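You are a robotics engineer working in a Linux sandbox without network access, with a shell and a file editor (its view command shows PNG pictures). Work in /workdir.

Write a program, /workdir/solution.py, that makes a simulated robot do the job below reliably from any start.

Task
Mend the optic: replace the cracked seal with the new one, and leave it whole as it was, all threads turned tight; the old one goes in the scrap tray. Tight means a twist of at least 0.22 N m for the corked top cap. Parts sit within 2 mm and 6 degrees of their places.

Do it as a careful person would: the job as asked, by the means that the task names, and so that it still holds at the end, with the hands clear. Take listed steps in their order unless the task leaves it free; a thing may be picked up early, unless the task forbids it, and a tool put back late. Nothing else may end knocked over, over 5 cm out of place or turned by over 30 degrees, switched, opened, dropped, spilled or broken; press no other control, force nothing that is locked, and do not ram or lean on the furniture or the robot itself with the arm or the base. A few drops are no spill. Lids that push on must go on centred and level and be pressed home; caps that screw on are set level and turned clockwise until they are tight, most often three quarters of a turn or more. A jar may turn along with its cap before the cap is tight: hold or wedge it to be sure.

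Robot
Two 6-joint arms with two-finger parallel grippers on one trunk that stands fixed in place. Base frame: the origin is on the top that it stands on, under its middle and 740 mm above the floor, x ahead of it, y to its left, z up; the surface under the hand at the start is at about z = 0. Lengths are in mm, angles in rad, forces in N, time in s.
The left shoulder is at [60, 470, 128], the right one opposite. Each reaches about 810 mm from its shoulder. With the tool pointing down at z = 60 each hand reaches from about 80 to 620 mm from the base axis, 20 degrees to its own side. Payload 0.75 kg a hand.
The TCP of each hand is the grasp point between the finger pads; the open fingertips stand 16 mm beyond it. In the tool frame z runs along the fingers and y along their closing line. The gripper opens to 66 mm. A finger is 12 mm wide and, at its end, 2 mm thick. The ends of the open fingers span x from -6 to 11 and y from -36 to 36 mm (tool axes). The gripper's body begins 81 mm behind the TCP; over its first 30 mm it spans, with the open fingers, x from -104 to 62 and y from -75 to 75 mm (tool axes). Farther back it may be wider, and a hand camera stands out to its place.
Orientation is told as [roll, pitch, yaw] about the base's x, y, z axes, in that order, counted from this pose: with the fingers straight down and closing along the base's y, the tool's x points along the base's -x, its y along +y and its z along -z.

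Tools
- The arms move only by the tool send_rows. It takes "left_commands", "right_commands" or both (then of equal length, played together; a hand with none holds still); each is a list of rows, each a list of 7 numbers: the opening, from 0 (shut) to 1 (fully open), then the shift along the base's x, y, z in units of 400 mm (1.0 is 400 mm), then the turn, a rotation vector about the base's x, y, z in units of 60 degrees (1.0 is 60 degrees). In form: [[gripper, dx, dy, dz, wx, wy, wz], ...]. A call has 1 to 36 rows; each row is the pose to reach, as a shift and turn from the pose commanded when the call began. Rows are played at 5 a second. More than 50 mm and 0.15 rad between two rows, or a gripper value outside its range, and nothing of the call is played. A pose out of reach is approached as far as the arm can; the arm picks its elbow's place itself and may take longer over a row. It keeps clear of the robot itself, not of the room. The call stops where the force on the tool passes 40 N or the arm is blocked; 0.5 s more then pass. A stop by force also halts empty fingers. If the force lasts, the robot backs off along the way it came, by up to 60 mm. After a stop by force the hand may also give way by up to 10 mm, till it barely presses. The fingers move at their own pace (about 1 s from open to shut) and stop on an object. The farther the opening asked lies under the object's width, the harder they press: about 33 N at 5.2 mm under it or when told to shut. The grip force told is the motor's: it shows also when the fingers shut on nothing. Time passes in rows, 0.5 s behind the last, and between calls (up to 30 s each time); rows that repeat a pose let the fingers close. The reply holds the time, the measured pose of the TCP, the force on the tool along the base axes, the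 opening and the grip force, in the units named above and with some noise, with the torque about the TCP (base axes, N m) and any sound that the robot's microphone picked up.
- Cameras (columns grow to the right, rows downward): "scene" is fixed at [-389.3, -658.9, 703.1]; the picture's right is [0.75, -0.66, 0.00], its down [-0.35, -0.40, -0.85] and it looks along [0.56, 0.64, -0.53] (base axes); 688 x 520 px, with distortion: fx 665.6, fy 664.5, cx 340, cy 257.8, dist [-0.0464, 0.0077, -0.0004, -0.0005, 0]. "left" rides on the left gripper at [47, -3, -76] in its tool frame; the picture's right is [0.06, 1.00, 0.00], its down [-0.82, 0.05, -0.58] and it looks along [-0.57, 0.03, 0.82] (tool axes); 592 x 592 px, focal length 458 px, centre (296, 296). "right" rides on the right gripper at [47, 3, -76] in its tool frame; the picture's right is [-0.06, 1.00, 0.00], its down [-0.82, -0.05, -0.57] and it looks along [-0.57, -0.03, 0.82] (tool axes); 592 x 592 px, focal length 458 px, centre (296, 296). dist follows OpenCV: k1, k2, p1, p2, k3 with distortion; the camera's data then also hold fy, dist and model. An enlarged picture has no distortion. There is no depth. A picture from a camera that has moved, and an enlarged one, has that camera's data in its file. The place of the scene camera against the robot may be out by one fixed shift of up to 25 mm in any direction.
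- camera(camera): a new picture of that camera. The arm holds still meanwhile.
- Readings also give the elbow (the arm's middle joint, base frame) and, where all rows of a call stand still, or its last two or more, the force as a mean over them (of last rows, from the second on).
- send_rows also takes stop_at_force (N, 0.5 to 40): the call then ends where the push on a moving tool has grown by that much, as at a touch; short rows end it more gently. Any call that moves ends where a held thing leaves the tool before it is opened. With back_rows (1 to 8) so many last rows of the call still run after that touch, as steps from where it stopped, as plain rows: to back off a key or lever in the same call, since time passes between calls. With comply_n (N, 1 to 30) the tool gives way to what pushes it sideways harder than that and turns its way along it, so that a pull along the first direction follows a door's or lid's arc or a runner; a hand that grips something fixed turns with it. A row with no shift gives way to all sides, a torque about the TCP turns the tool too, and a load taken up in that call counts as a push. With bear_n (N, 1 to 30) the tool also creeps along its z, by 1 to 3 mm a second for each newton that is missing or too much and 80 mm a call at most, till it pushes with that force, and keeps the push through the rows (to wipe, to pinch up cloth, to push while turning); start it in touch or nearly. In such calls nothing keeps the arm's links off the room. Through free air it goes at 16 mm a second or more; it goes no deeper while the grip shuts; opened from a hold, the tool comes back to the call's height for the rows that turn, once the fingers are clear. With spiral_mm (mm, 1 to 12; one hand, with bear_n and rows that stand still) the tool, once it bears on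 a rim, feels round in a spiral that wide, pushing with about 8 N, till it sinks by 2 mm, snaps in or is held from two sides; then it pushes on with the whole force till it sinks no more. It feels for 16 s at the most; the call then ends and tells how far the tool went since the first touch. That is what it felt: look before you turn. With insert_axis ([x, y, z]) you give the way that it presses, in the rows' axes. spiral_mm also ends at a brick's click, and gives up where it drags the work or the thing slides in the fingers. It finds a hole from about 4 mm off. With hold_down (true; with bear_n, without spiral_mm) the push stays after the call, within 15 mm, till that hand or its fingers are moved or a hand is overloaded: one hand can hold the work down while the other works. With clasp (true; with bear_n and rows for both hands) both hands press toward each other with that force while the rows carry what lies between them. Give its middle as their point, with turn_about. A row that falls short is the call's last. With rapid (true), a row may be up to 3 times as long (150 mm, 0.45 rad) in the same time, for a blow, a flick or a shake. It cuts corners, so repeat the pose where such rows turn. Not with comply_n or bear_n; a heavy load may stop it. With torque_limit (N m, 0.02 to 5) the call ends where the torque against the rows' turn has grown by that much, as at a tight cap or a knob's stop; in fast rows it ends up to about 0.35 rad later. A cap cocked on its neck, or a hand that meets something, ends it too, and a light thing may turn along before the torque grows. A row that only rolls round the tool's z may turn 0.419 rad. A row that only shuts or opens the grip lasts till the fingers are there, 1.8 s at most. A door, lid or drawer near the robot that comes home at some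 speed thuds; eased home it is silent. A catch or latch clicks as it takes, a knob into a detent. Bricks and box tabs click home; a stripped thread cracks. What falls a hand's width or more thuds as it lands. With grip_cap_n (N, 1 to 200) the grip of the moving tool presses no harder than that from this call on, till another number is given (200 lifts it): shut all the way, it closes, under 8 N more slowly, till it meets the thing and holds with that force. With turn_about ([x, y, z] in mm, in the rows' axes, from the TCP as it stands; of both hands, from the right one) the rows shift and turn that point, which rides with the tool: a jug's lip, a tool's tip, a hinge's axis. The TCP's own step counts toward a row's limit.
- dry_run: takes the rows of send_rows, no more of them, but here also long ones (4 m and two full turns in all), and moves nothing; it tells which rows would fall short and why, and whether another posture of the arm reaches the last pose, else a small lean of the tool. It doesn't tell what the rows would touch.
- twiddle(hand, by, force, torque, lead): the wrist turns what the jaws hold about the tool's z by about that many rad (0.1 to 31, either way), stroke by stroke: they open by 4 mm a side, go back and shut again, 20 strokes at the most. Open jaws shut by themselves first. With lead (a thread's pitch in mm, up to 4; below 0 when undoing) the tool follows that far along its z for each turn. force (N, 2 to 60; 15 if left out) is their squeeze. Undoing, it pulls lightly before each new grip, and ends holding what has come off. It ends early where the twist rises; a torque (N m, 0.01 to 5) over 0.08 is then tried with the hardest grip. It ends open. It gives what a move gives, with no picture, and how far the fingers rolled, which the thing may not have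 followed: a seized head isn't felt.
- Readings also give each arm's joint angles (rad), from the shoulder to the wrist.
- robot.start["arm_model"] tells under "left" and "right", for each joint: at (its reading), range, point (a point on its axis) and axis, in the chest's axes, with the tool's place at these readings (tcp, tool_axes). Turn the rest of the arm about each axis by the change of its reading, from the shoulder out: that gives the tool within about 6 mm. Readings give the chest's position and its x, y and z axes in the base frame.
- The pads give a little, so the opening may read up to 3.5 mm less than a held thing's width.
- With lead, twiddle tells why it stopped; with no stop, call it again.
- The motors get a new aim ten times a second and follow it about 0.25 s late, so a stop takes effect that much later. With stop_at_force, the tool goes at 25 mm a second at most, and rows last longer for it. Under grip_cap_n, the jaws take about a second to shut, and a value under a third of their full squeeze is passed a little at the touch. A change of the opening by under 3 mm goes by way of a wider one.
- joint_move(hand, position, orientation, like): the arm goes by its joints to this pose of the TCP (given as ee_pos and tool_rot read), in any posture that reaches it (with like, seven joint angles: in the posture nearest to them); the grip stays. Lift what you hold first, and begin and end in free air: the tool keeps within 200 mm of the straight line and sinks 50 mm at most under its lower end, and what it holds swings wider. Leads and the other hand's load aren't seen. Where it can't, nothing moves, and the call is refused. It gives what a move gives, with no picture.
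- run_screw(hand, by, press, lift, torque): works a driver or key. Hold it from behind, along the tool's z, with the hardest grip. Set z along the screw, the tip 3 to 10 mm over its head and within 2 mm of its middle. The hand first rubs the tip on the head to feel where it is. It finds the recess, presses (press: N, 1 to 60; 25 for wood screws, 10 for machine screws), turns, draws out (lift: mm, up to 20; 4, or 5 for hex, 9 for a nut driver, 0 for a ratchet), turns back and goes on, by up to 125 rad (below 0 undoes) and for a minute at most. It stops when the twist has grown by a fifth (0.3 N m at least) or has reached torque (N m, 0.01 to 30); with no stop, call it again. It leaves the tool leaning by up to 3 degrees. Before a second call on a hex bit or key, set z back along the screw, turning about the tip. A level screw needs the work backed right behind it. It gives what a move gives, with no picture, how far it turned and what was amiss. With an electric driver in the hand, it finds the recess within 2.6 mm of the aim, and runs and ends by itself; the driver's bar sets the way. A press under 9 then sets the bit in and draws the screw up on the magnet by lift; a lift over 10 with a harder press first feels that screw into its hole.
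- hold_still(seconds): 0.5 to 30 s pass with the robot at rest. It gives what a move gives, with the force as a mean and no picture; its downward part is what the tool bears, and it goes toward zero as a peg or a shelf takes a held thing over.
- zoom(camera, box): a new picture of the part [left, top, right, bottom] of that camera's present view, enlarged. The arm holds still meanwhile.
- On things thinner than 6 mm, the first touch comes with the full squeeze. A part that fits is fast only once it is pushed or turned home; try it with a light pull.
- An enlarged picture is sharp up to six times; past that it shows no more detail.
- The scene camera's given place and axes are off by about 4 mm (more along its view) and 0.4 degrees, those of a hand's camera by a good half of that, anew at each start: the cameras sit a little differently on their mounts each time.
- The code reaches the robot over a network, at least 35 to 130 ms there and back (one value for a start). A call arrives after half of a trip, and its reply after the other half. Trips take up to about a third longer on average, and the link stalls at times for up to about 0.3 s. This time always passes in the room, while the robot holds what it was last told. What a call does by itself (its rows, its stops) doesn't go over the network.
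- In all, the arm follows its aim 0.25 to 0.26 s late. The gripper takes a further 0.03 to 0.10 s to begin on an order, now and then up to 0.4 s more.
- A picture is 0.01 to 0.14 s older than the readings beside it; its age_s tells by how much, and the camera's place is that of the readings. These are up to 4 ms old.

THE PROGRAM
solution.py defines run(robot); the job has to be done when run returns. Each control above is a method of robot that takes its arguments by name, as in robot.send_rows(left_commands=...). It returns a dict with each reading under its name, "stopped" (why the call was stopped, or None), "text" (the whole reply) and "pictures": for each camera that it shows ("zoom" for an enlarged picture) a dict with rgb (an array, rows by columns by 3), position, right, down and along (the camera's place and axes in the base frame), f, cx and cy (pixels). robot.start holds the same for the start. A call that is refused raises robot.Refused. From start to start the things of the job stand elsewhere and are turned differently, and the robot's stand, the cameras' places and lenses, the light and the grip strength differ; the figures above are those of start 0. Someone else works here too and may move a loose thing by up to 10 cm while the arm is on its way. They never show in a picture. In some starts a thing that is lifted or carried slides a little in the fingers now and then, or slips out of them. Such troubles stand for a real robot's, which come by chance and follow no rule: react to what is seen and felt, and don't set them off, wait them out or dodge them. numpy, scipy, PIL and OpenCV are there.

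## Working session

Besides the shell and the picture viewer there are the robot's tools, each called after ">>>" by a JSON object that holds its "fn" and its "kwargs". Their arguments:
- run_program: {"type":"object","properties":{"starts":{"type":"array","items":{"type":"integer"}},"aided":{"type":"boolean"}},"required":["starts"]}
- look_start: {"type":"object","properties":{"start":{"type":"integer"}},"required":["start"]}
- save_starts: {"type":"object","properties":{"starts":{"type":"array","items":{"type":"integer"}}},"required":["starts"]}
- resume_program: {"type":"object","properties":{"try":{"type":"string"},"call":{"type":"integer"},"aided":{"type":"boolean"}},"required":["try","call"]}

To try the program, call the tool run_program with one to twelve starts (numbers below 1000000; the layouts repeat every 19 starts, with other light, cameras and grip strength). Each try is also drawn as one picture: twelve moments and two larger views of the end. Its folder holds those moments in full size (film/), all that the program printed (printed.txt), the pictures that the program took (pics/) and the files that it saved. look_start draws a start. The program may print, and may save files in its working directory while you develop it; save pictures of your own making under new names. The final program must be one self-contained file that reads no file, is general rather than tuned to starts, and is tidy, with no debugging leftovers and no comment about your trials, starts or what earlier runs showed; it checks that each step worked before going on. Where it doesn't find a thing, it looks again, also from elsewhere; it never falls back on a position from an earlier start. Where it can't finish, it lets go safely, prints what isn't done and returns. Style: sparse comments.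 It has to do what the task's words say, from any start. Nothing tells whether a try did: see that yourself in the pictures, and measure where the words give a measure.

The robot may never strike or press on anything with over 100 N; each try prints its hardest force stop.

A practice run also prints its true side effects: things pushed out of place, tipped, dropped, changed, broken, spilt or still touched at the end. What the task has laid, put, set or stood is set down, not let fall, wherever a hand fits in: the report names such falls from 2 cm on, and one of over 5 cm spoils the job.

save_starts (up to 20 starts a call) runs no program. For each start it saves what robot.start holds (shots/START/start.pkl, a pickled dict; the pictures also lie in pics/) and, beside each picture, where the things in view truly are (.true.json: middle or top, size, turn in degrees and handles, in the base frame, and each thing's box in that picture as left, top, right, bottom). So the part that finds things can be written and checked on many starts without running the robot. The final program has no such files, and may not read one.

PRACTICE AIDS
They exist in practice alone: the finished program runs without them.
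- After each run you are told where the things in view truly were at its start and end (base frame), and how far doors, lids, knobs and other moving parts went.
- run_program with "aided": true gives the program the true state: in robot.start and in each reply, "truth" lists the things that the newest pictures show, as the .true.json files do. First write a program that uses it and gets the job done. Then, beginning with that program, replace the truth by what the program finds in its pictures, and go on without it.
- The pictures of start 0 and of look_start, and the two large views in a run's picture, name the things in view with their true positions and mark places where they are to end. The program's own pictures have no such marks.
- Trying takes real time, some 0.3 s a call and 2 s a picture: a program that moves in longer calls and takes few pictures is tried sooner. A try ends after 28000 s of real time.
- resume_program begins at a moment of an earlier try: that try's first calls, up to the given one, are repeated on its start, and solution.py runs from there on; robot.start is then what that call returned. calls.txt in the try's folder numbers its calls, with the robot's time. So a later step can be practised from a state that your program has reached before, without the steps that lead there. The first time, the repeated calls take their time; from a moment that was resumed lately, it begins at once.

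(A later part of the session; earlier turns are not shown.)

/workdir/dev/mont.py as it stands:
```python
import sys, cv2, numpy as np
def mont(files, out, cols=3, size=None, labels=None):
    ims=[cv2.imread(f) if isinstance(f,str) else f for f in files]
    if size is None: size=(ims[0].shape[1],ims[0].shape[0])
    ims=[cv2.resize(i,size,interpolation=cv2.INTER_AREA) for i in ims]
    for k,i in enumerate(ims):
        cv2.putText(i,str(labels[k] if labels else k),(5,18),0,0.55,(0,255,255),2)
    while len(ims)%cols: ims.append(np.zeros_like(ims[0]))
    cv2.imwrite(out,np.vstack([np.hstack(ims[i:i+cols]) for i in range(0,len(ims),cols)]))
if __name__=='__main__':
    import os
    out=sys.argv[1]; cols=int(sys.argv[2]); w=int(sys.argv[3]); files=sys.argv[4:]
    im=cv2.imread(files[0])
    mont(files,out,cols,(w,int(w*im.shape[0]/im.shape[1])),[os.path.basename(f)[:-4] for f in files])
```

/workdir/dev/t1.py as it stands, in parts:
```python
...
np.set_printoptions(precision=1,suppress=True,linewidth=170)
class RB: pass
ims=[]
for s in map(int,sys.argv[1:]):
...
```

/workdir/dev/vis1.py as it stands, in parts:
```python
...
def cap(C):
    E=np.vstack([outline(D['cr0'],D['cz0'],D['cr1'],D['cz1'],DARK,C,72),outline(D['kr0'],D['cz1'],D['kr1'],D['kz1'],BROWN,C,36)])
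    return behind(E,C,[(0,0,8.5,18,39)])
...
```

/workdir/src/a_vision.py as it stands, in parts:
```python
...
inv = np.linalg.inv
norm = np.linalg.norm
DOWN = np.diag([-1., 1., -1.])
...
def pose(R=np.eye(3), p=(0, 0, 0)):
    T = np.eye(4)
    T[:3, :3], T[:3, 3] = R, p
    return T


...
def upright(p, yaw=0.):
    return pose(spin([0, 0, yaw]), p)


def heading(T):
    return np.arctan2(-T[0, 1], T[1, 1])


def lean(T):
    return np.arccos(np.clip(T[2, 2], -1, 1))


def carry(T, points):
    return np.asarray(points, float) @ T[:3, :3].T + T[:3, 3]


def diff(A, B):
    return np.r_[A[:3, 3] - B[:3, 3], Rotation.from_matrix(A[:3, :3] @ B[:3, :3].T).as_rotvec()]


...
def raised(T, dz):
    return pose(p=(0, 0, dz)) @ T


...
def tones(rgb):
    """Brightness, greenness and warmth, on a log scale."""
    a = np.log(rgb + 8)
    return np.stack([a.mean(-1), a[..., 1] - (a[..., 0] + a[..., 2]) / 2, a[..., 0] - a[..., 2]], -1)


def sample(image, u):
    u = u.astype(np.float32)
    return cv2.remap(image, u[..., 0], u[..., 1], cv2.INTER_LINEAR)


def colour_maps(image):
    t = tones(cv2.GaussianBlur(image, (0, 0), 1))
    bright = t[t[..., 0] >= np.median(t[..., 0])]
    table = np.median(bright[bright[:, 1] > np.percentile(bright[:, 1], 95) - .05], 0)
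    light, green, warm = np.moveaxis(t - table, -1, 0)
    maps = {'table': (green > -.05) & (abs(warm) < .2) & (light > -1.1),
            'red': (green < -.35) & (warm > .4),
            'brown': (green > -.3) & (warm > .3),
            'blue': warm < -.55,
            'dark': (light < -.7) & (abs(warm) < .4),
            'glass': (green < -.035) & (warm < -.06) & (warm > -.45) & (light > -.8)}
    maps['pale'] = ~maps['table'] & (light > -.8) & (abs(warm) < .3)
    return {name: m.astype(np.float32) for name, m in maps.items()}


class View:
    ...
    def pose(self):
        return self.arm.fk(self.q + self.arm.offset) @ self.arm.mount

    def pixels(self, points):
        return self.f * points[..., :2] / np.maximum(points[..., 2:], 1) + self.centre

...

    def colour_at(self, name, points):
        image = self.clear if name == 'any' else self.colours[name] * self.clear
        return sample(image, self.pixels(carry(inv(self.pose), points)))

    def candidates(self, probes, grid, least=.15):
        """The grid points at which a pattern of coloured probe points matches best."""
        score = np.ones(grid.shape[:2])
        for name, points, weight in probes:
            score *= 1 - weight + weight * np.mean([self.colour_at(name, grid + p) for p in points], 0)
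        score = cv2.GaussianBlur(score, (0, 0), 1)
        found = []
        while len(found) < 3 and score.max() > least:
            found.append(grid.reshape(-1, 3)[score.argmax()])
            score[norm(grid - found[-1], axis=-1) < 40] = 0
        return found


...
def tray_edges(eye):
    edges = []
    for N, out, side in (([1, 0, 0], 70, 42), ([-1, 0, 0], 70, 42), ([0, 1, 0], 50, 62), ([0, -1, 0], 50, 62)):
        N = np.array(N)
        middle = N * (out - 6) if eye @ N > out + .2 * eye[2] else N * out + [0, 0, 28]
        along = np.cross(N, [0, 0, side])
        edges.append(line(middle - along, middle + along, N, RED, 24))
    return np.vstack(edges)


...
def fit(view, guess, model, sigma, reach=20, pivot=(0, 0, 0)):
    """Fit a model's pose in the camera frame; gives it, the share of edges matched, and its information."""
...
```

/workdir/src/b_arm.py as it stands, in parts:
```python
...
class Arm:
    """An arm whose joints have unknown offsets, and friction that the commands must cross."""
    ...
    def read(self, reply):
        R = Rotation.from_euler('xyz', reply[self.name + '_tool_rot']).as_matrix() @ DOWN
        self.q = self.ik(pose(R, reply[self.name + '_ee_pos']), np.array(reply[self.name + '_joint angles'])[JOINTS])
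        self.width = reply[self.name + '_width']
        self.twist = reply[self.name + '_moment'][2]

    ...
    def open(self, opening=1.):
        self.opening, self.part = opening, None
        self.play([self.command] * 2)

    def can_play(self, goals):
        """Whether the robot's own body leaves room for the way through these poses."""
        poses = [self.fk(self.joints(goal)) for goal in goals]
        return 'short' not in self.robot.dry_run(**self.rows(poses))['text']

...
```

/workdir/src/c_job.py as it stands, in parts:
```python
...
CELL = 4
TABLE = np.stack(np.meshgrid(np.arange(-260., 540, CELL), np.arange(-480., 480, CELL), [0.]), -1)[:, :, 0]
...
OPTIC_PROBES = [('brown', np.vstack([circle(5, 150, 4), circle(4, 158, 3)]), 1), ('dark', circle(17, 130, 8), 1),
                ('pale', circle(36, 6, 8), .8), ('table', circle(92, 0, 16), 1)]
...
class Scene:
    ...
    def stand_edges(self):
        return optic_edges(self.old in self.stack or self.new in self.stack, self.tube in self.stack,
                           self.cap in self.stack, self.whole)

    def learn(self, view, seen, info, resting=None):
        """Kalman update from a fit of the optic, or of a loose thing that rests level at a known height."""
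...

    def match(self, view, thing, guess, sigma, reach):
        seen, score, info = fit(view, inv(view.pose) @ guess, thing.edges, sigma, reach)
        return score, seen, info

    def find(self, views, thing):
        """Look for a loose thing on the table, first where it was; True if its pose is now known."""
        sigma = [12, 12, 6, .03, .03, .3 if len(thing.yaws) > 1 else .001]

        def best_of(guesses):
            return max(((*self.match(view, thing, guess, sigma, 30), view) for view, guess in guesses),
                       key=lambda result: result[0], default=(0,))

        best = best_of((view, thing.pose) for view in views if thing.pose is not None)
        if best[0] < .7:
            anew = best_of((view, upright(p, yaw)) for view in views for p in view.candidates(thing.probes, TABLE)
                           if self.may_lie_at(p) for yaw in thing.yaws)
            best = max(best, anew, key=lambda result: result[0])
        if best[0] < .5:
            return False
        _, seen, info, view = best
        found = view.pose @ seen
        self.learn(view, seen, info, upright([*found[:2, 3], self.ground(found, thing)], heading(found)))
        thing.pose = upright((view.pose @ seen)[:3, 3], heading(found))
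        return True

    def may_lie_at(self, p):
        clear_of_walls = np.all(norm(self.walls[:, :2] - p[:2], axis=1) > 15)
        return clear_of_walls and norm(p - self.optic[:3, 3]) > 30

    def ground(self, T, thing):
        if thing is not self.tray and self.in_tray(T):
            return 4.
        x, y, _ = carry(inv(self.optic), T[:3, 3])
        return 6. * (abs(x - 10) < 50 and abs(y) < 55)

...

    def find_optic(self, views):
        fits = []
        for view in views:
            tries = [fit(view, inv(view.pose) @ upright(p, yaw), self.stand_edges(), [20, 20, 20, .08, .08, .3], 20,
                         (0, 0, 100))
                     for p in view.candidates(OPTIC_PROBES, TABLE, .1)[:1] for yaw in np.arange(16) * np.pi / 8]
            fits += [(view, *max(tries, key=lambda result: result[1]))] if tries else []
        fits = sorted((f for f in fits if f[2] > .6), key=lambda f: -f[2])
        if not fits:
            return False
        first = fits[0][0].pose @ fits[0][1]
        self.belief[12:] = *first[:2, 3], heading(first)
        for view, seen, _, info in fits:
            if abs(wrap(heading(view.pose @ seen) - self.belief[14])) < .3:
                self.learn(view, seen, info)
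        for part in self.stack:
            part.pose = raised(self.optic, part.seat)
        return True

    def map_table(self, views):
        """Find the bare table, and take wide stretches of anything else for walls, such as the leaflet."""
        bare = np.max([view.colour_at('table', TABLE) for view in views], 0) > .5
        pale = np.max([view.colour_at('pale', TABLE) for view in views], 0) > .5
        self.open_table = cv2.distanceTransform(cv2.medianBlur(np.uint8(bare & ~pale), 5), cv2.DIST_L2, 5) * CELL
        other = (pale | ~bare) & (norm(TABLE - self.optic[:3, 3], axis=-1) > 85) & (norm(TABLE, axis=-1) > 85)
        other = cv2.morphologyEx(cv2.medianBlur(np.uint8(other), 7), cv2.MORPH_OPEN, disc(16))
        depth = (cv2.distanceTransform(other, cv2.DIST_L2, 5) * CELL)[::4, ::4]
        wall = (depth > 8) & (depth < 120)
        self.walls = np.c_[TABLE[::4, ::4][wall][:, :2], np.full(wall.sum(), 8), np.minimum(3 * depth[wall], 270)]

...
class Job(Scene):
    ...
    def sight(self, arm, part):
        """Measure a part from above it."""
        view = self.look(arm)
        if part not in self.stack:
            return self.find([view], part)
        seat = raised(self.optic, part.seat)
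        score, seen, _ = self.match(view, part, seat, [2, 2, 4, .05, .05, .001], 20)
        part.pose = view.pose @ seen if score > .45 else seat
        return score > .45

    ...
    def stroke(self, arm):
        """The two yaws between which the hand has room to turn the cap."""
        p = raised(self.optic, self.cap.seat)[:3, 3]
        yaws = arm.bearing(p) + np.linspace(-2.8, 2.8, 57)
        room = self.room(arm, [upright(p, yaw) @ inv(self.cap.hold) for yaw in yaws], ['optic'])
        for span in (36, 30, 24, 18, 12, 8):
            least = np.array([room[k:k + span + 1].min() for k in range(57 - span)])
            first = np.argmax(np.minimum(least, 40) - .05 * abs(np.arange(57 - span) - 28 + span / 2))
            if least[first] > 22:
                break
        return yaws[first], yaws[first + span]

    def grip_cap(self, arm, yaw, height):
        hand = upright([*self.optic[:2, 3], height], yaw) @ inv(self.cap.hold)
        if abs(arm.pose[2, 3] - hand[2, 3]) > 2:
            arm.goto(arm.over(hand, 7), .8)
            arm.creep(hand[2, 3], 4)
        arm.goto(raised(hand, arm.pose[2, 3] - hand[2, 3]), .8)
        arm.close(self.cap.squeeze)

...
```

View /workdir/dev/m.png

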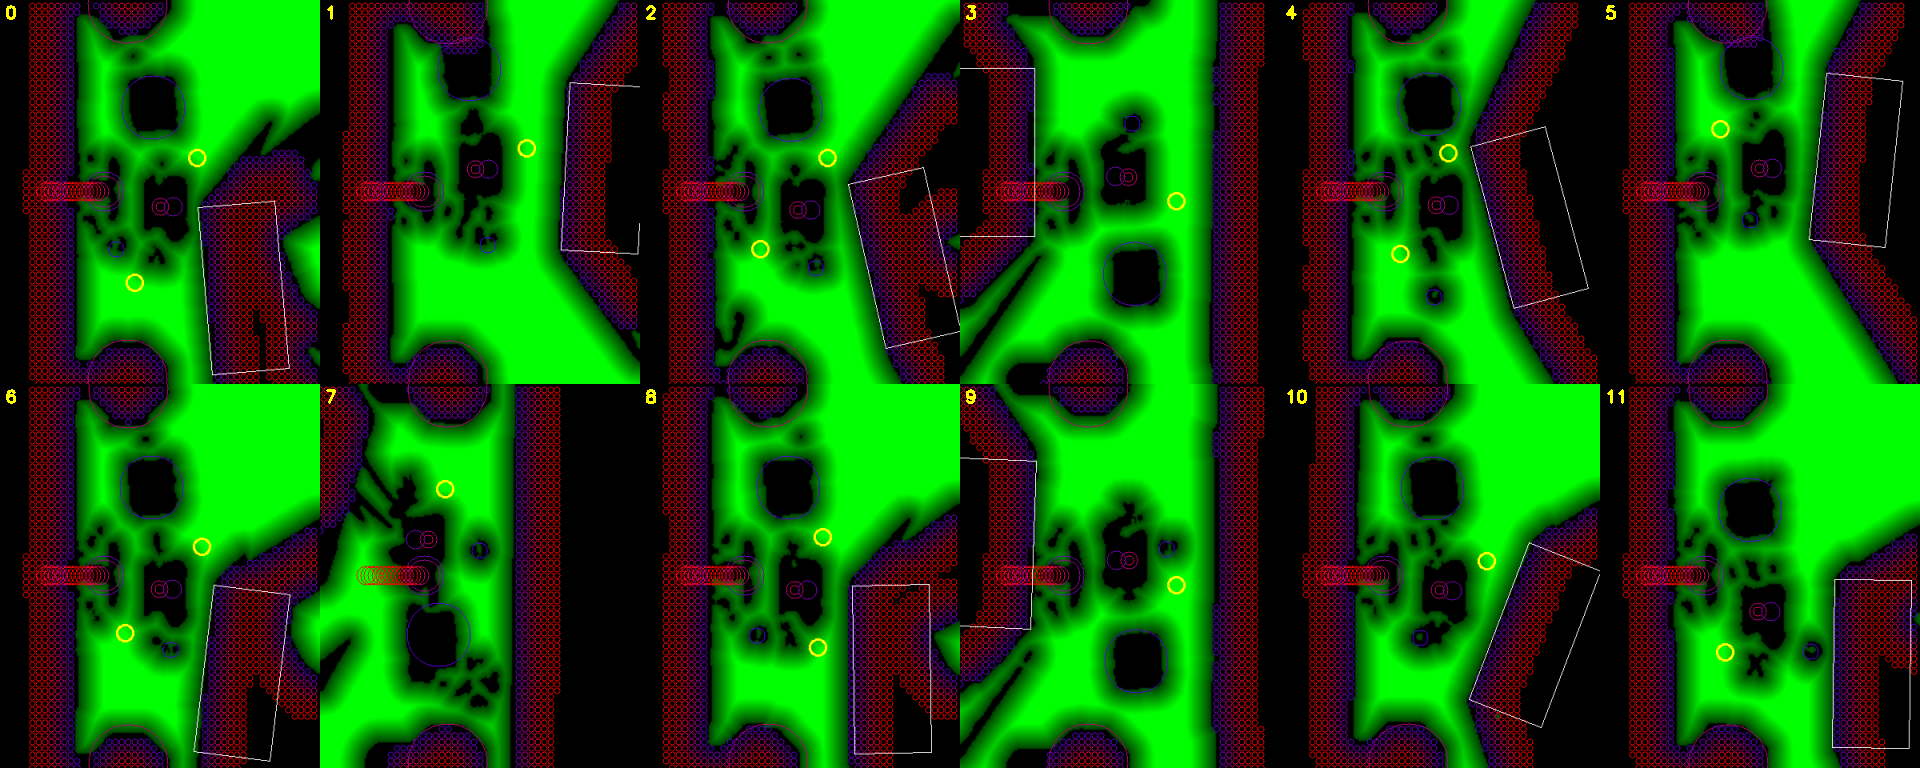

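```bash
cd /workdir; python - <<'E'
s=open('src/a_vision.py').read()
s=s.replace("""    def colour_at(self, name, points):
        image = self.clear if name == 'any' else self.colours[name] * self.clear
        return sample(image, self.pixels(carry(inv(self.pose), points)))
""","""    def colour_at(self, name, grid, offsets=((0, 0, 0),)):
        \"\"\"For each grid point, the share of the points so offset from it that show this colour.\"\"\"
        T, image = inv(self.pose), self.colours[name] * self.clear
        x, y, z = np.float32(np.moveaxis(carry(T, grid), -1, 0).copy())
        cx, cy = map(float, self.centre)
        total = 0
        for dx, dy, dz in np.float32(offsets @ T[:3, :3].T):
            scale = float(self.f) / np.maximum(z + dz, 1)
            total += cv2.remap(image, (x + dx) * scale + cx, (y + dy) * scale + cy, cv2.INTER_LINEAR)
        return total / len(offsets)
""").replace("np.mean([self.colour_at(name, grid + p) for p in points], 0)","self.colour_at(name, grid, points)")
s=s.replace("""    a = np.log(rgb + 8)
    return np.stack([a.mean(-1), a[..., 1] - (a[..., 0] + a[..., 2]) / 2, a[..., 0] - a[..., 2]], -1)
""","""    return cv2.transform(cv2.log(rgb + 8), np.array([[1 / 3, 1 / 3, 1 / 3], [-.5, 1, -.5], [1, 0, -1]]))
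""").replace("    bright = t[t[..., 0] >= np.median(t[..., 0])]\n","    bright = t[::4, ::4][t[::4, ::4, 0] >= np.median(t[::4, ::4, 0])]\n")
s=s.replace("(([1, 0, 0], 70, 42), ([-1, 0, 0], 70, 42), ([0, 1, 0], 50, 62), ([0, -1, 0], 50, 62))","(([1, 0, 0], 69.3, 42), ([-1, 0, 0], 69.3, 42), ([0, 1, 0], 49.3, 62), ([0, -1, 0], 49.3, 62))")
open('src/a_vision.py','w').write(s)
s=open('src/c_job.py').read()
s=s.replace("""        self.open_table = cv2.distanceTransform(cv2.medianBlur(np.uint8(bare & ~pale), 5), cv2.DIST_L2, 5) * CELL
""","").replace("""        depth = (cv2.dist""","""        self.open_table = cv2.distanceTransform(cv2.medianBlur(np.uint8(bare > other), 5), cv2.DIST_L2, 5) * CELL
        depth = (cv2.dist""")
a=s.index("        for span in (36, 30"); b=s.index("    def grip_cap")
s=s[:a]+"""        for span in (36, 30, 26, 22, 18, 14, 10, 6):
            least = np.array([room[k:k + span + 1].min() for k in range(57 - span)])
            first = np.argmax(np.minimum(least, 40) - .05 * abs(np.arange(57 - span) - 28 + span / 2))
            if least[first] > 30 or least[first] > 5 and arm.can_play(hands[first:first + span + 1:2]):
                break
        return yaws[first], yaws[first + span]

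"""+s[b:]
s=s.replace("""        room = self.room(arm, [upright(p, yaw) @ inv(self.cap.hold) for yaw in yaws], ['optic'])
""","""        hands = [upright(p, yaw) @ inv(self.cap.hold) for yaw in yaws]
        room = self.room(arm, hands, ['optic'])
""")
s=s.replace("""        fits = []
        for view in views:
            tries = [fit(view, inv(view.pose) @ upright(p, yaw), self.stand_edges(), [20, 20, 20, .08, .08, .3], 20,
                         (0, 0, 100))
                     for p in view.candidates(OPTIC_PROBES, TABLE, .1)[:1] for yaw in np.arange(16) * np.pi / 8]
            fits += [(view, *max(tries, key=lambda result: result[1]))] if tries else []
""","""        fits = []
        for view in views:
            tries = [fit(view, inv(view.pose) @ upright(p, yaw), self.stand_edges(), [20, 20, 20, .08, .08, .3], 20,
                         (0, 0, 100))
                     for p in view.candidates(OPTIC_PROBES, TABLE, .1)[:1] for yaw in np.arange(12) * np.pi / 6]
            fits += [(view, *max(tries, key=lambda result: result[1]))] if tries else []
""")
open('src/c_job.py','w').write(s)
s=open('dev/t1.py').read()
s=s.replace("class RB: pass","class RB:\n    def dry_run(s,**k): return dict(text='')")
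open('dev/t1.py','w').write(s)
E
OMP_NUM_THREADS=1 python -m cProfile -s tottime dev/t1.py 0 7 5 | head -30
```

```text
0 True [True, True] optic [1.3 3.3] -0.6 tray [ 2.8  3.7 -2.4] seal [-1.9 -3.4 -1.2] dq [-2.3 -1.3  1.  -0.  -0.3 -0.2  0.2 -1.7  1.1  1.8 -1.9 -0.7] 19.9s
    left [220.  72.   0.] [-184.    22.3]
    right [ 124. -168.    0.] [-23.8 182.5]
7 True [True, True] optic [1.1 0.4] -180.6 tray [ 7.8 17.1  9.8] seal [ 1.9 -2.1 -2.9] dq [-0.   0.1 -0.3  1.8 -0.7 -0.2 -1.2 -0.1 -0.2 -2.   2.4  0.8] 21.2s
    left [ 52. 216.   0.] [ 0.1 57.4]
5 True [True, True] optic [-1.4  1. ] 0.6 tray [-1.8  2.3 -2.5] seal [-1.6  4.6 -3.9] dq [ 1.1 -0.8 -0.2 -2.2 -0.8 -0.6 -2.2 -0.7  0.9  2.4 -0.6  0.9] 13.7s
    left [196. 180.   0.] [-182.2   24. ]
         8142713 function calls (8117566 primitive calls) in 57.612 seconds

   Ordered by: internal time

   ncalls  tottime  percall  cumtime  percall filename:lineno(function)
    19333    6.894    0.000    6.894    0.000 {remap}
     3575    6.197    0.002   20.214    0.006 <string>:265(find_edges)
     1872    4.395    0.002    4.829    0.003 <string>:196(behind)
    85401    4.034    0.000    5.435    0.000 _index_tricks_impl.py:344(__getitem__)
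      533    3.721    0.007   48.970    0.092 <string>:291(fit)
    14300    1.866    0.000    6.546    0.000 <string>:274(<genexpr>)
     7150    1.742    0.000    1.742    0.000 {built-in method numpy._core._multiarray_umath.c_einsum}
    43087    1.520    0.000    1.565    0.000 <string>:51(carry)
    26310    1.468    0.000    4.554    0.000 numeric.py:1556(cross)
    85288    1.413    0.000    1.413    0.000 {method 'reduce' of 'numpy.ufunc' objects}
   161831    1.155    0.000    1.678    0.000 numeric.py:1420(normalize_axis_tuple)
    20855    0.996    0.000    0.996    0.000 <string>:17(spin)
     3575    0.868    0.000    1.122    0.000 _function_base_impl.py:994(gradient)
    22767    0.862    0.000    1.639    0.000 _linalg.py:557(inv)
    25061    0.860    0.000    0.860    0.000 <string>:123(pixels)
   118310    0.792    0.000    0.792    0.000 {method 'astype' of 'numpy.ndarray' objects}
    79116    0.781    0.000    2.721    0.000 numeric.py:1482(moveaxis)
    18086    0.771    0.000    4.258    0.000 <string>:171(line)
```

```bash
cd /workdir; python - <<'E'
s=open('src/c_job.py').read()
a=s.index("    def match(self"); b=s.index("    def may_lie_at")
s=s[:a]+'''    def find(self, views, thing):
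        """Look for a loose thing on the table, first where it was; True if its pose is now known."""
        def guesses():
            if thing.pose is not None:
                yield from ((view, thing.pose) for view in views)
            places = [(worth, view, p) for view in views for worth, p in view.candidates(thing.probes, TABLE)]
            for _, view, p in sorted(places, key=lambda place: -place[0])[:6]:
                if self.may_lie_at(p):
                    yield from ((view, upright(p, yaw)) for yaw in thing.yaws)

        sigma, best = [12, 12, 6, .03, .03, .3 if len(thing.yaws) > 1 else .001], (None, .5)
        for view, guess in guesses():
            result = fit(view, inv(view.pose) @ guess, thing.edges, sigma, 30)
            best = (*result, view) if result[1] > best[1] else best
            if best[1] > .75:
                break
        if best[0] is None:
            return False
        seen, _, info, view = best
        found = view.pose @ seen
        self.learn(view, seen, info, upright([*found[:2, 3], self.ground(found, thing)], heading(found)))
        thing.pose = upright((view.pose @ seen)[:3, 3], heading(found))
        return True

'''+s[b:]
a=s.index("    def find_optic"); b=s.index("    def map_table")
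s=s[:a]+'''    def find_optic(self, views):
        places = [(worth, view, p) for view in views for worth, p in view.candidates(OPTIC_PROBES, TABLE, .1)[:1]]
        yaws = np.arange(12) * np.pi / 6
        for _, view, p in sorted(places, key=lambda place: -place[0]):
            seen, score, info = max((fit(view, inv(view.pose) @ upright(p, yaw), self.stand_edges(),
                                         [20, 20, 20, .08, .08, .3], 20, (0, 0, 100)) for yaw in yaws),
                                    key=lambda result: result[1])
            if score > .65:
                if len(yaws) > 1:
                    self.belief[12:] = *(view.pose @ seen)[:2, 3], heading(view.pose @ seen)
                self.learn(view, seen, info)
                yaws = [self.belief[14]]
        for part in self.stack:
            part.pose = raised(self.optic, part.seat)
        return len(yaws) == 1

'''+s[b:]
s=s.replace("score, seen, _ = self.match(view, part, seat, [2, 2, 4, .05, .05, .001], 20)","seen, score, _ = fit(view, inv(view.pose) @ seat, part.edges, [2, 2, 4, .05, .05, .001])")
open('src/c_job.py','w').write(s)
s=open('src/a_vision.py').read()
s=s.replace("""            found.append(grid.reshape(-1, 3)[score.argmax()])
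            score[norm(grid - found[-1], axis=-1) < 40] = 0
""","""            p = grid.reshape(-1, 3)[score.argmax()]
            found.append((score.max(), p))
            score[norm(grid - p, axis=-1) < 40] = 0
""").replace("The grid points at which a pattern of coloured probe points matches best.","The best matches (worth, grid point) of a pattern of coloured probe points.")
s=s.replace("69.3, 42","68.8, 42").replace("49.3, 62","48.8, 62")
open('src/a_vision.py','w').write(s)
E
cat > dev/dbg.py <<'E'


# ---- dev only ----
import pickle, functools, traceback, time as _time
np.set_printoptions(precision=1, suppress=True, linewidth=200)
_S = dict(job=None, t=0., truth={}, depth=0, log=[], n=0, calls=0)
_F = open('log.txt', 'w')
_N = {'cap': 'corked top cap', 'tube': 'sight tube', 'cracked seal': 'cracked seal', 'new seal': 'seal', 'scrap tray': 'scrap tray'}
def _p(*a): print('%6.1f c%-4d' % (_S['t'], _S['calls']), ' ' * _S['depth'], *a, file=_F, flush=True)
def _tr(name):
    t = _S['truth'].get(_N[name]); return '' if t is None else 'TRUE%s t%d' % (np.array(t['centre']), t['tilt'])
def _mid(T, th): return '%s t%.1f' % (carry(T, [0, 0, {'cap': 20, 'tube': 21, 'scrap tray': 14}.get(th.name, 5.5)]), np.degrees(lean(T)))
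class _Robot:
    def __init__(s, r): s.r = r; s.start = r.start; s.Refused = r.Refused
    def __getattr__(s, k):
        def call(**kw):
            out = getattr(s.r, k)(**kw); _S['calls'] += 1; _S['t'] = out.get('time', _S['t']); _S['reply'] = out
            if 'truth' in out: _S['truth'] = {t['name']: t for t in out['truth'] if 'centre' in t}
            if out['stopped']: _p('STOPPED', out['stopped'])
            extra = [x for x in out if not x.startswith(('left_', 'right_', 'chest', 'every row')) and x not in ('stopped', 'text', 'time', 'pictures', 'truth')]
            if extra: _p('EXTRA', k, [(x, str(out[x])[:150]) for x in extra])
            return out
        return call
def _wrap(cls, name, show=None, enter=True):
    f = getattr(cls, name)
    @functools.wraps(f)
    def g(s, *a, **k):
        if enter: _p(name, *[getattr(x, 'name', x if isinstance(x, (float, int, np.ndarray)) and np.size(x) < 4 else '') for x in a]); _S['depth'] += 1
        try: r = f(s, *a, **k)
        finally: _S['depth'] -= enter
        if show: _p('=' + name, r if isinstance(r, (bool, np.bool_)) else '', show(s, r, *a))
        return r
    setattr(cls, name, g)
_fit = fit
def fit(*a, **k):
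    r = _fit(*a, **k); _S.setdefault('sc', []).append(round(float(r[1]), 2)); return r
def _sc():
    s = _S.get('sc', []); _S['sc'] = []; return s[-6:]
_pic = Arm.picture
def _picture(s):
    v = _pic(s); j = _S['job']; pic = dict(_S['reply']['pictures'][s.name]); pic['rgb'] = cv2.imencode('.png', pic['rgb'])[1]
    _S['log'].append(dict(arm=s.name, pic=pic, q=s.q, width=s.width, belief=j.belief.copy(), mount=s.mount, part=s.part and s.part.name, in_hand=s.in_hand,
                          stack=[p.name for p in j.stack], whole=j.whole, truth=_S['truth'], poses={p.name: p.pose for p in j.parts + [j.tray]}, call=_S['calls']))
    return v
Arm.picture = _picture
for n in ('take', 'lay', 'lay_aside', 'scrap', 'seat', 'fit_on', 'unscrew', 'screw_on', 'tighten', 'recover', 'search', 'survey', 'is_seated'):
    _wrap(Job, n, lambda s, r, *a: '')
_wrap(Job, 'bring'); _wrap(Job, 'withdraw')
_wrap(Job, 'travel', lambda s, r, a, g: '%s %s yaw %d miss %s' % (a.name, g[:3, 3], np.degrees(heading(g)), diff(a.pose, g)[:3]), False)
_wrap(Job, 'stroke', lambda s, r, a: np.degrees(r), False)
_wrap(Scene, 'look', lambda s, r, a: 'L%d %s hand%s optic%s ' % (len(_S['log']) - 1, _sc(), a.pose[:3, 3], s.belief[12:14]) + ('held%s t%.1f -> %s %s' % (a.in_hand[:3, 3], np.degrees(lean(pose(DOWN) @ a.in_hand)), _mid(a.pose @ a.in_hand, a.part), _tr(a.part.name)) if a.part else ''), False)
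_wrap(Scene, 'find', lambda s, r, v, t: '%s %s %s %s' % (t.name, _sc(), _mid(t.pose, t) if t.pose is not None else '', _tr(t.name)), False)
_wrap(Job, 'sight', lambda s, r, a, t: '%s %s %s %s' % (t.name, _sc(), _mid(t.pose, t), _tr(t.name)), False)
_wrap(Scene, 'find_optic', lambda s, r, v: '%s %s dq %s' % (_sc(), s.belief[12:], np.degrees(s.belief[:12])), False)
_wrap(Arm, 'goto', lambda s, r, g, *a: diff(s.pose, g) * [1, 1, 1, 57, 57, 57], False)
_wrap(Arm, 'creep', lambda s, r, z, *a: 'to %.1f at %s %s' % (z, s.pose[:3, 3], _mid(s.pose @ s.in_hand, s.part) + ' ' + _tr(s.part.name) if s.part else ''), False)
_wrap(Arm, 'roll', lambda s, r, x, *a: '%d J6 %d Mz %.2f w %.1f at %s %s' % (np.degrees(x), np.degrees(s.q[5]), s.twist, s.width, s.pose[:3, 3], _tr('cap')), False)
_wrap(Arm, 'close', lambda s, r, f: 'w %.1f' % s.width, False)
_learn = Scene.learn
def _learn2(s, *a):
    r = _learn(s, *a)
    if not r: _p('learn REJECTED')
    return r
Scene.learn = _learn2
_init = Job.__init__
def _init2(s, robot): _init(s, robot); _S['job'] = s
Job.__init__ = _init2
_run = run
def run(robot):
    try: _run(_Robot(robot))
    finally:
        _p('dq', np.degrees(_S['job'].belief[:12]))
        pickle.dump(({k: v for k, v in robot.start.items()}, _S['log']), open('log.pkl', 'wb'))
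E
cat > dev/build.sh <<'E'
#!/bin/sh
cd /workdir
if [ "$1" = final ]; then cat src/a_vision.py src/b_arm.py src/c_job.py > solution.py; else cat src/a_vision.py src/b_arm.py src/c_job.py dev/dbg.py $1 > solution.py; fi
python -m py_compile solution.py && wc -l solution.py
E
chmod +x dev/build.sh; dev/build.sh; OMP_NUM_THREADS=1 python dev/t1.py 0 7 5 2 | grep optic
```

```text
1193 solution.py
0 True [True, True] optic [-0.6  1.2] -0.8 tray [ 2.1  3.8 -0.5] seal [-3.6 -3.8 -1.5] dq [-2.  -1.3  1.2  0.  -0.5  0.   0.2 -2.1  1.3  1.9 -1.4 -0.6] 3.2s
7 True [True, True] optic [0.5 2.8] -180.2 tray [-0.3 -5.3 -0.5] seal [ 0.8 -0.3 -2.5] dq [-0.3 -0.7  0.2  2.  -0.6 -0.1 -1.   0.4 -0.4 -2.1  2.2  0.5] 3.1s
5 True [True, True] optic [-1.8  2.4] 0.7 tray [-2.2  4.7 -0.2] seal [-1.5  5.7 -3.7] dq [ 1.1 -1.1  0.2 -2.3 -0.8 -0.5 -2.1 -0.5  0.8  2.4 -0.6  0.9] 3.1s
2 True [True, True] optic [-5.5 -1.2] 1.0 tray [ -6.5 -11.7   5.8] seal [-2.4 -6.5 -1.2] dq [ 0.3 -1.9  1.   1.5  0.6 -1.3  0.3 -1.2  1.  -1.4 -1.5 -0.4] 3.3s
```

>>> {"fn": "run_program", "kwargs": {"starts": [2,3], "aided": true}}

```text
start 2: the program ran to its end; ended at 572 s after 345 calls; force stops 0; side effects: none; picture: runs/023_start2/film.png
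truly, at the start (base frame, mm): seal middle [182.0, -175.0, 6.0], turned 64.0 degrees; sight tube middle [140.0, -40.0, 99.0], turned -90.0 degrees; corked top cap middle [140.0, -40.0, 140.0], turned -90.0 degrees; cracked seal middle [140.0, -40.0, 76.0], turned -90.0 degrees; scrap tray top [120.0, 210.0, 4.0], turned -86.0 degrees; leaflet middle [402.0, -165.0, 133.0], turned -77.0 degrees; scrap tray middle [120.0, 210.0, 14.0], turned -86.0 degrees
truly, at the end (base frame, mm): seal middle [182.0, -175.0, 6.0], turned 64.0 degrees; sight tube middle [110.0, -244.0, 21.0], turned 164.0 degrees; corked top cap middle [79.0, -156.0, 20.0], turned 56.0 degrees; cracked seal middle [120.0, 211.0, 10.0], turned -86.0 degrees; scrap tray top [120.0, 210.0, 4.0], turned -86.0 degrees; scrap tray middle [120.0, 210.0, 14.0], turned -86.0 degrees; leaflet middle [402.0, -165.0, 133.0], turned -77.0 degrees
Stopped: the cracked seal is not to be found. Not done: scrap the cracked seal, fit the new seal, fit the tube, screw the cap tight.

start 3: the program ran to its end; ended at 594 s after 369 calls; force stops 0; side effects: none; picture: runs/023_start3/film.png
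truly, at the start (base frame, mm): seal middle [168.0, 172.0, 6.0], turned -38.0 degrees; sight tube middle [160.0, 40.0, 99.0], turned 90.0 degrees; corked top cap middle [160.0, 40.0, 140.0], turned 90.0 degrees; cracked seal middle [160.0, 40.0, 76.0], turned 90.0 degrees; scrap tray top [180.0, -210.0, 4.0], turned 94.0 degrees; scrap tray middle [180.0, -210.0, 14.0], turned 94.0 degrees
truly, at the end (base frame, mm): seal middle [168.0, 172.0, 6.0], turned -38.0 degrees; sight tube middle [288.0, 3.0, 21.0], turned -98.0 degrees; corked top cap middle [264.0, 121.0, 20.0], turned -90.0 degrees; cracked seal middle [182.0, -210.0, 10.0], turned -133.0 degrees; scrap tray top [180.0, -210.0, 4.0], turned 94.0 degrees; scrap tray middle [180.0, -210.0, 14.0], turned 94.0 degrees
Stopped: the cracked seal is not to be found. Not done: scrap the cracked seal, fit the new seal, fit the tube, screw the cap tight.
```

```bash
cd /workdir; cut -c1-210 runs/023_start2/log.txt | head -150
```

```text
   0.0 c0     survey
   4.9 c1      EXTRA send_rows [("left joints allow a turn about the tool's z of", '[2.269, -3.665]')]
   5.8 c2      EXTRA send_rows [("left joints allow a turn about the tool's z of", '[2.269, -3.665]')]
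  10.1 c3      EXTRA send_rows [("right joints allow a turn about the tool's z of", '[3.665, -2.269]')]
  11.7 c4      EXTRA send_rows [("left joints allow a turn about the tool's z of", '[2.269, -3.665]')]
  11.7 c5      EXTRA camera [('taken', '')]
  14.4 c6      EXTRA send_rows [("left joints allow a turn about the tool's z of", '[1.745, -4.189]')]
  14.4 c7      EXTRA camera [('taken', '')]
  17.9 c8      EXTRA send_rows [("left joints allow a turn about the tool's z of", '[2.793, -3.316]')]
  17.9 c9      EXTRA camera [('taken', '')]
  19.7 c10     EXTRA send_rows [("right joints allow a turn about the tool's z of", '[3.665, -2.269]')]
  19.7 c11     EXTRA camera [('taken', '')]
  22.4 c12     EXTRA send_rows [("right joints allow a turn about the tool's z of", '[4.189, -1.745]')]
  22.4 c13     EXTRA camera [('taken', '')]
  26.0 c14     EXTRA send_rows [("right joints allow a turn about the tool's z of", '[3.316, -2.793]')]
  26.0 c15     EXTRA camera [('taken', '')]
  26.0 c15     =find_optic True [0.55, 0.85, 0.98, 0.85, 0.37, 0.29] [133.4 -39.9   0. ] dq [ 0.3 -2.   1.1  1.4  0.8 -1.3 -0.5 -2.3  1.8 -0.9 -1.9 -0.8]
  26.0 c15     =find True scrap tray [0.49, 0.26, 0.49, 0.75, 0.81] [108.8 223.1  15.7] t0.0 TRUE[120. 210.  14.] t0
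  26.0 c15     =find True new seal [1.0] [ 178.9 -175.1    3.7] t0.0 TRUE[ 182. -175.    6.] t0
  26.0 c15    =survey  
  26.0 c15    bring cap 
  26.0 c15     take right cap
  26.0 c15      =stroke  [-57.2 149. ]
  34.2 c16      EXTRA send_rows [("right joints allow a turn about the tool's z of", '[2.094, -3.84]')]
  39.0 c17      EXTRA send_rows [("right joints allow a turn about the tool's z of", '[0.524, -5.411]')]
  40.3 c18      EXTRA send_rows [("right joints allow a turn about the tool's z of", '[0.524, -5.411]')]
  40.3 c18      =travel  right [134.1 -40.9 190. ] yaw -57 miss [-1.3  0.4 -3. ]
  40.3 c19      EXTRA camera [('taken', '')]
  40.3 c19      =look  L6 [0.11, 0.45] hand[133.3 -40.6 187. ] optic[133.5 -40. ] 
  40.3 c19      =sight False cap [0.17] [133.5 -40.  140. ] t0.0 TRUE[140. -40. 140.] t0
  42.3 c20      EXTRA send_rows [("right joints allow a turn about the tool's z of", '[0.524, -5.411]')]
  42.3 c20      =goto True [-0.2  0.9  1.4  0.2 -0.1  0. ]
  44.1 c21      EXTRA send_rows [("right joints allow a turn about the tool's z of", '[0.524, -5.411]')]
  44.1 c21      =goto True [ 0.4  0.1  0.2  0.1 -0.1  0.1]
  44.1 c22      EXTRA camera [('taken', '')]
  44.1 c22      =look  L7 [0.1, 0.38] hand[134.6 -41.6 151.4] optic[133.5 -40. ] 
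  44.1 c22      =sight False cap [0.15] [133.5 -40.  140. ] t0.0 TRUE[140. -40. 140.] t0
  44.1 c22      unscrew right
  44.1 c22       =stroke  [-57.2 149. ]
  46.0 c23       EXTRA send_rows [("right joints allow a turn about the tool's z of", '[0.524, -5.411]')]
  47.5 c24       EXTRA send_rows [("right joints allow a turn about the tool's z of", '[0.524, -5.411]')]
  47.5 c24       =goto True [ 0.1  0.6 -0.2  0.2  0.   0. ]
  48.7 c25       EXTRA send_rows [("right joints allow a turn about the tool's z of", '[0.524, -5.411]')]
  49.9 c26       EXTRA send_rows [("right joints allow a turn about the tool's z of", '[0.524, -5.411]')]
  50.7 c27       EXTRA send_rows [("right joints allow a turn about the tool's z of", '[0.524, -5.411]')]
  50.7 c27       =creep True to 139.5 at [133.8 -41.1 138.8] 
  50.7 c27       =goto True [-0.3 -0.1  0.  -0.2  0.2  0.1]
  52.8 c28       EXTRA send_rows [("right joints allow a turn about the tool's z of", '[0.524, -5.411]')]
  52.8 c28       =close  w 38.1
  56.5 c29       STOPPED stopped in row 16 (right hand): the held thing left the tool; the commanded pose is now the measured one
  56.5 c29       EXTRA send_rows [("right joints allow a turn about the tool's z of", '[2.269, -3.665]'), ('stopped in row 16 (right hand)', 'the held thing left the tool; the commanded pose is now the measured
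  56.5 c29       =roll False -206 J6 39 Mz 0.08 w 0.1 at [113.8 -44.4 141. ] TRUE[140. -40. 140.] t0
  57.7 c30       EXTRA send_rows [("right joints allow a turn about the tool's z of", '[2.269, -3.665]')]
  58.5 c31       EXTRA send_rows [("right joints allow a turn about the tool's z of", '[2.269, -3.665]')]
  58.5 c31       =creep True to 147.0 at [114.1 -44.3 149.9] 
  58.5 c31      =unscrew  
  61.2 c32      EXTRA send_rows [("right joints allow a turn about the tool's z of", '[2.269, -3.665]')]
  62.8 c33      EXTRA send_rows [("right joints allow a turn about the tool's z of", '[2.269, -3.665]')]
  62.8 c33     =take False 
  62.8 c33     take right cap
  62.8 c33      =stroke  [-57.2 149. ]
  67.7 c34      EXTRA send_rows [("right joints allow a turn about the tool's z of", '[0.524, -5.411]')]
  67.7 c34      =travel  right [134.1 -41.  190. ] yaw -57 miss [1.2 0.3 1.3]
  67.7 c35      EXTRA camera [('taken', '')]
  67.7 c35      =look  L8 [0.21, 0.96] hand[123.  -29.6 184.7] optic[136.  -36.6] 
  67.7 c35      =sight True cap [0.75] [136.3 -38.4 138.8] t1.1 TRUE[140. -40. 140.] t0
  69.5 c36      EXTRA send_rows [("right joints allow a turn about the tool's z of", '[0.524, -5.411]')]
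  71.0 c37      EXTRA send_rows [("right joints allow a turn about the tool's z of", '[0.524, -5.411]')]
  71.0 c37      =goto True [-0.4  0.4  1.1 -0.1 -0.2  0. ]
  72.8 c38      EXTRA send_rows [("right joints allow a turn about the tool's z of", '[0.524, -5.411]')]
  72.8 c38      =goto True [-0.1  0.2  2.2  0.2 -0.2  0.2]
  72.8 c39      EXTRA camera [('taken', '')]
  72.8 c39      =look  L9 [0.98] hand[137.  -39.7 152.3] optic[136.1 -37.3] 
  72.8 c39      =sight True cap [0.6] [136.5 -39.2 139. ] t0.2 TRUE[140. -40. 140.] t0
  72.8 c39      unscrew right
  72.8 c39       =stroke  [-23.1 183.1]
  75.5 c40       EXTRA send_rows [("right joints allow a turn about the tool's z of", '[1.222, -4.712]')]
  75.5 c40       =goto True [-0.6 -0.4 -1.4 -0.4  0.1  0.1]
  76.8 c41       EXTRA send_rows [("right joints allow a turn about the tool's z of", '[1.222, -4.712]')]
  78.0 c42       EXTRA send_rows [("right joints allow a turn about the tool's z of", '[1.222, -4.712]')]
  79.2 c43       EXTRA send_rows [("right joints allow a turn about the tool's z of", '[1.222, -4.712]')]
  80.1 c44       EXTRA send_rows [("right joints allow a turn about the tool's z of", '[1.222, -4.712]')]
  80.1 c44       =creep True to 138.5 at [136.3 -38.1 139.1] 
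  81.5 c45       EXTRA send_rows [("right joints allow a turn about the tool's z of", '[1.222, -4.712]')]
  81.5 c45       =goto True [ 0.1  0.7  0.4  0.3 -0.2  0.2]
  83.3 c46       EXTRA send_rows [("right joints allow a turn about the tool's z of", '[1.222, -4.712]')]
  83.3 c46       =close  w 42.0
  88.2 c47       EXTRA send_rows [("right joints allow a turn about the tool's z of", '[3.84, -2.094]')]
  90.4 c48       EXTRA send_rows [("right joints allow a turn about the tool's z of", '[4.887, -1.222]')]
  90.4 c48       =roll True -206 J6 -103 Mz -0.08 w 42.1 at [135.1 -38.  140.1] TRUE[140. -40. 141.] t0
  91.7 c49       EXTRA send_rows [("right joints allow a turn about the tool's z of", '[4.712, -1.222]')]
  92.9 c50       EXTRA send_rows [("right joints allow a turn about the tool's z of", '[4.712, -1.222]')]
  93.7 c51       EXTRA send_rows [("right joints allow a turn about the tool's z of", '[4.712, -1.222]')]
  93.7 c51       =creep False to 146.1 at [135.1 -38.1 140.1] 
  94.9 c52       EXTRA send_rows [("right joints allow a turn about the tool's z of", '[4.712, -1.222]')]
  99.8 c53       EXTRA send_rows [("right joints allow a turn about the tool's z of", '[2.094, -3.84]')]
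 102.0 c54       EXTRA send_rows [("right joints allow a turn about the tool's z of", '[1.222, -4.712]')]
 102.0 c54       =roll True 206 J6 102 Mz 0.01 w 65.9 at [134.5 -37.9 140.6] TRUE[140. -40. 141.] t0
 103.4 c55       EXTRA send_rows [("right joints allow a turn about the tool's z of", '[1.222, -4.712]')]
 103.4 c55       =goto True [-0.5 -0.4  0.4 -0.2 -0.6  0. ]
 105.0 c56       EXTRA send_rows [("right joints allow a turn about the tool's z of", '[1.222, -4.712]')]
 105.0 c56       =close  w 42.2
 110.0 c57       EXTRA send_rows [("right joints allow a turn about the tool's z of", '[3.84, -2.094]')]
 112.2 c58       EXTRA send_rows [("right joints allow a turn about the tool's z of", '[4.712, -1.222]')]
 112.2 c58       =roll True -206 J6 -103 Mz -0.11 w 42.2 at [134.3 -37.9 141.3] TRUE[140. -40. 141.] t0
 113.4 c59       EXTRA send_rows [("right joints allow a turn about the tool's z of", '[4.712, -1.222]')]
 114.7 c60       EXTRA send_rows [("right joints allow a turn about the tool's z of", '[4.712, -1.222]')]
 115.5 c61       EXTRA send_rows [("right joints allow a turn about the tool's z of", '[4.712, -1.222]')]
 115.5 c61       =creep False to 147.3 at [134.3 -38.  141.3] 
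 116.7 c62       EXTRA send_rows [("right joints allow a turn about the tool's z of", '[4.712, -1.222]')]
 121.5 c63       EXTRA send_rows [("right joints allow a turn about the tool's z of", '[2.094, -3.84]')]
 123.8 c64       EXTRA send_rows [("right joints allow a turn about the tool's z of", '[1.222, -4.712]')]
 123.8 c64       =roll True 206 J6 102 Mz 0.02 w 66.0 at [133.9 -36.7 142.8] TRUE[140. -40. 141.] t0
 125.2 c65       EXTRA send_rows [("right joints allow a turn about the tool's z of", '[1.222, -4.712]')]
 125.2 c65       =goto True [ 0.7 -0.   0.9  0.1 -0.  -0.2]
 126.4 c66       EXTRA send_rows [("right joints allow a turn about the tool's z of", '[1.222, -4.712]')]
 127.6 c67       EXTRA send_rows [("right joints allow a turn about the tool's z of", '[1.222, -4.712]')]
 128.5 c68       EXTRA send_rows [("right joints allow a turn about the tool's z of", '[1.222, -4.712]')]
 128.5 c68       =creep True to 140.0 at [137.2 -38.1 139.5] 
 128.5 c68       =goto True [ 0.  -0.4  0.  -0.1  0.2 -0.2]
 130.3 c69       EXTRA send_rows [("right joints allow a turn about the tool's z of", '[1.222, -4.712]')]
 130.3 c69       =close  w 41.5
 135.1 c70       EXTRA send_rows [("right joints allow a turn about the tool's z of", '[3.84, -2.094]')]
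 137.3 c71       EXTRA send_rows [("right joints allow a turn about the tool's z of", '[4.887, -1.222]')]
 137.3 c71       =roll True -206 J6 -103 Mz -0.08 w 41.1 at [134.4 -38.  140.3] TRUE[140. -40. 142.] t0
 138.6 c72       EXTRA send_rows [("right joints allow a turn about the tool's z of", '[4.712, -1.222]')]
 139.8 c73       EXTRA send_rows [("right joints allow a turn about the tool's z of", '[4.712, -1.222]')]
 140.6 c74       EXTRA send_rows [("right joints allow a turn about the tool's z of", '[4.712, -1.222]')]
 140.6 c74       =creep False to 146.3 at [134.4 -38.1 140.3] 
 142.4 c75       EXTRA send_rows [("right joints allow a turn about the tool's z of", '[4.712, -1.222]')]
 147.3 c76       EXTRA send_rows [("right joints allow a turn about the tool's z of", '[2.094, -3.84]')]
 149.5 c77       EXTRA send_rows [("right joints allow a turn about the tool's z of", '[1.222, -4.712]')]
 149.5 c77       =roll True 206 J6 102 Mz -0.02 w 66.0 at [134.3 -37.6 141.5] TRUE[140. -40. 142.] t0
 150.9 c78       EXTRA send_rows [("right joints allow a turn about the tool's z of", '[1.222, -4.712]')]
 150.9 c78       =goto True [-0.5 -0.4  0.2 -0.5 -0.4  0.2]
 152.7 c79       EXTRA send_rows [("right joints allow a turn about the tool's z of", '[1.222, -4.712]')]
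 152.7 c79       =close  w 41.6
 157.5 c80       EXTRA send_rows [("right joints allow a turn about the tool's z of", '[3.84, -2.094]')]
 159.8 c81       EXTRA send_rows [("right joints allow a turn about the tool's z of", '[4.887, -1.222]')]
 159.8 c81       =roll True -206 J6 -103 Mz -0.06 w 41.6 at [134.2 -38.3 141.8] TRUE[140. -40. 143.] t0
 161.0 c82       EXTRA send_rows [("right joints allow a turn about the tool's z of", '[4.712, -1.222]')]
 162.2 c83       EXTRA send_rows [("right joints allow a turn about the tool's z of", '[4.712, -1.222]')]
 163.0 c84       EXTRA send_rows [("right joints allow a turn about the tool's z of", '[4.712, -1.222]')]
 163.0 c84       =creep False to 147.8 at [134.2 -38.4 141.8] 
 164.4 c85       EXTRA send_rows [("right joints allow a turn about the tool's z of", '[4.712, -1.222]')]
 169.3 c86       EXTRA send_rows [("right joints allow a turn about the tool's z of", '[2.094, -3.84]')]
 171.6 c87       EXTRA send_rows [("right joints allow a turn about the tool's z of", '[1.222, -4.712]')]
 171.6 c87       =roll True 206 J6 102 Mz 0.01 w 65.7 at [133.7 -37.2 143.5] TRUE[140. -40. 143.] t0
 173.0 c88       EXTRA send_rows [("right joints allow a turn about the tool's z of", '[1.222, -4.712]')]
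 173.0 c88       =goto True [-0.6  0.1  0.9  0.2 -0.1 -0.1]
```

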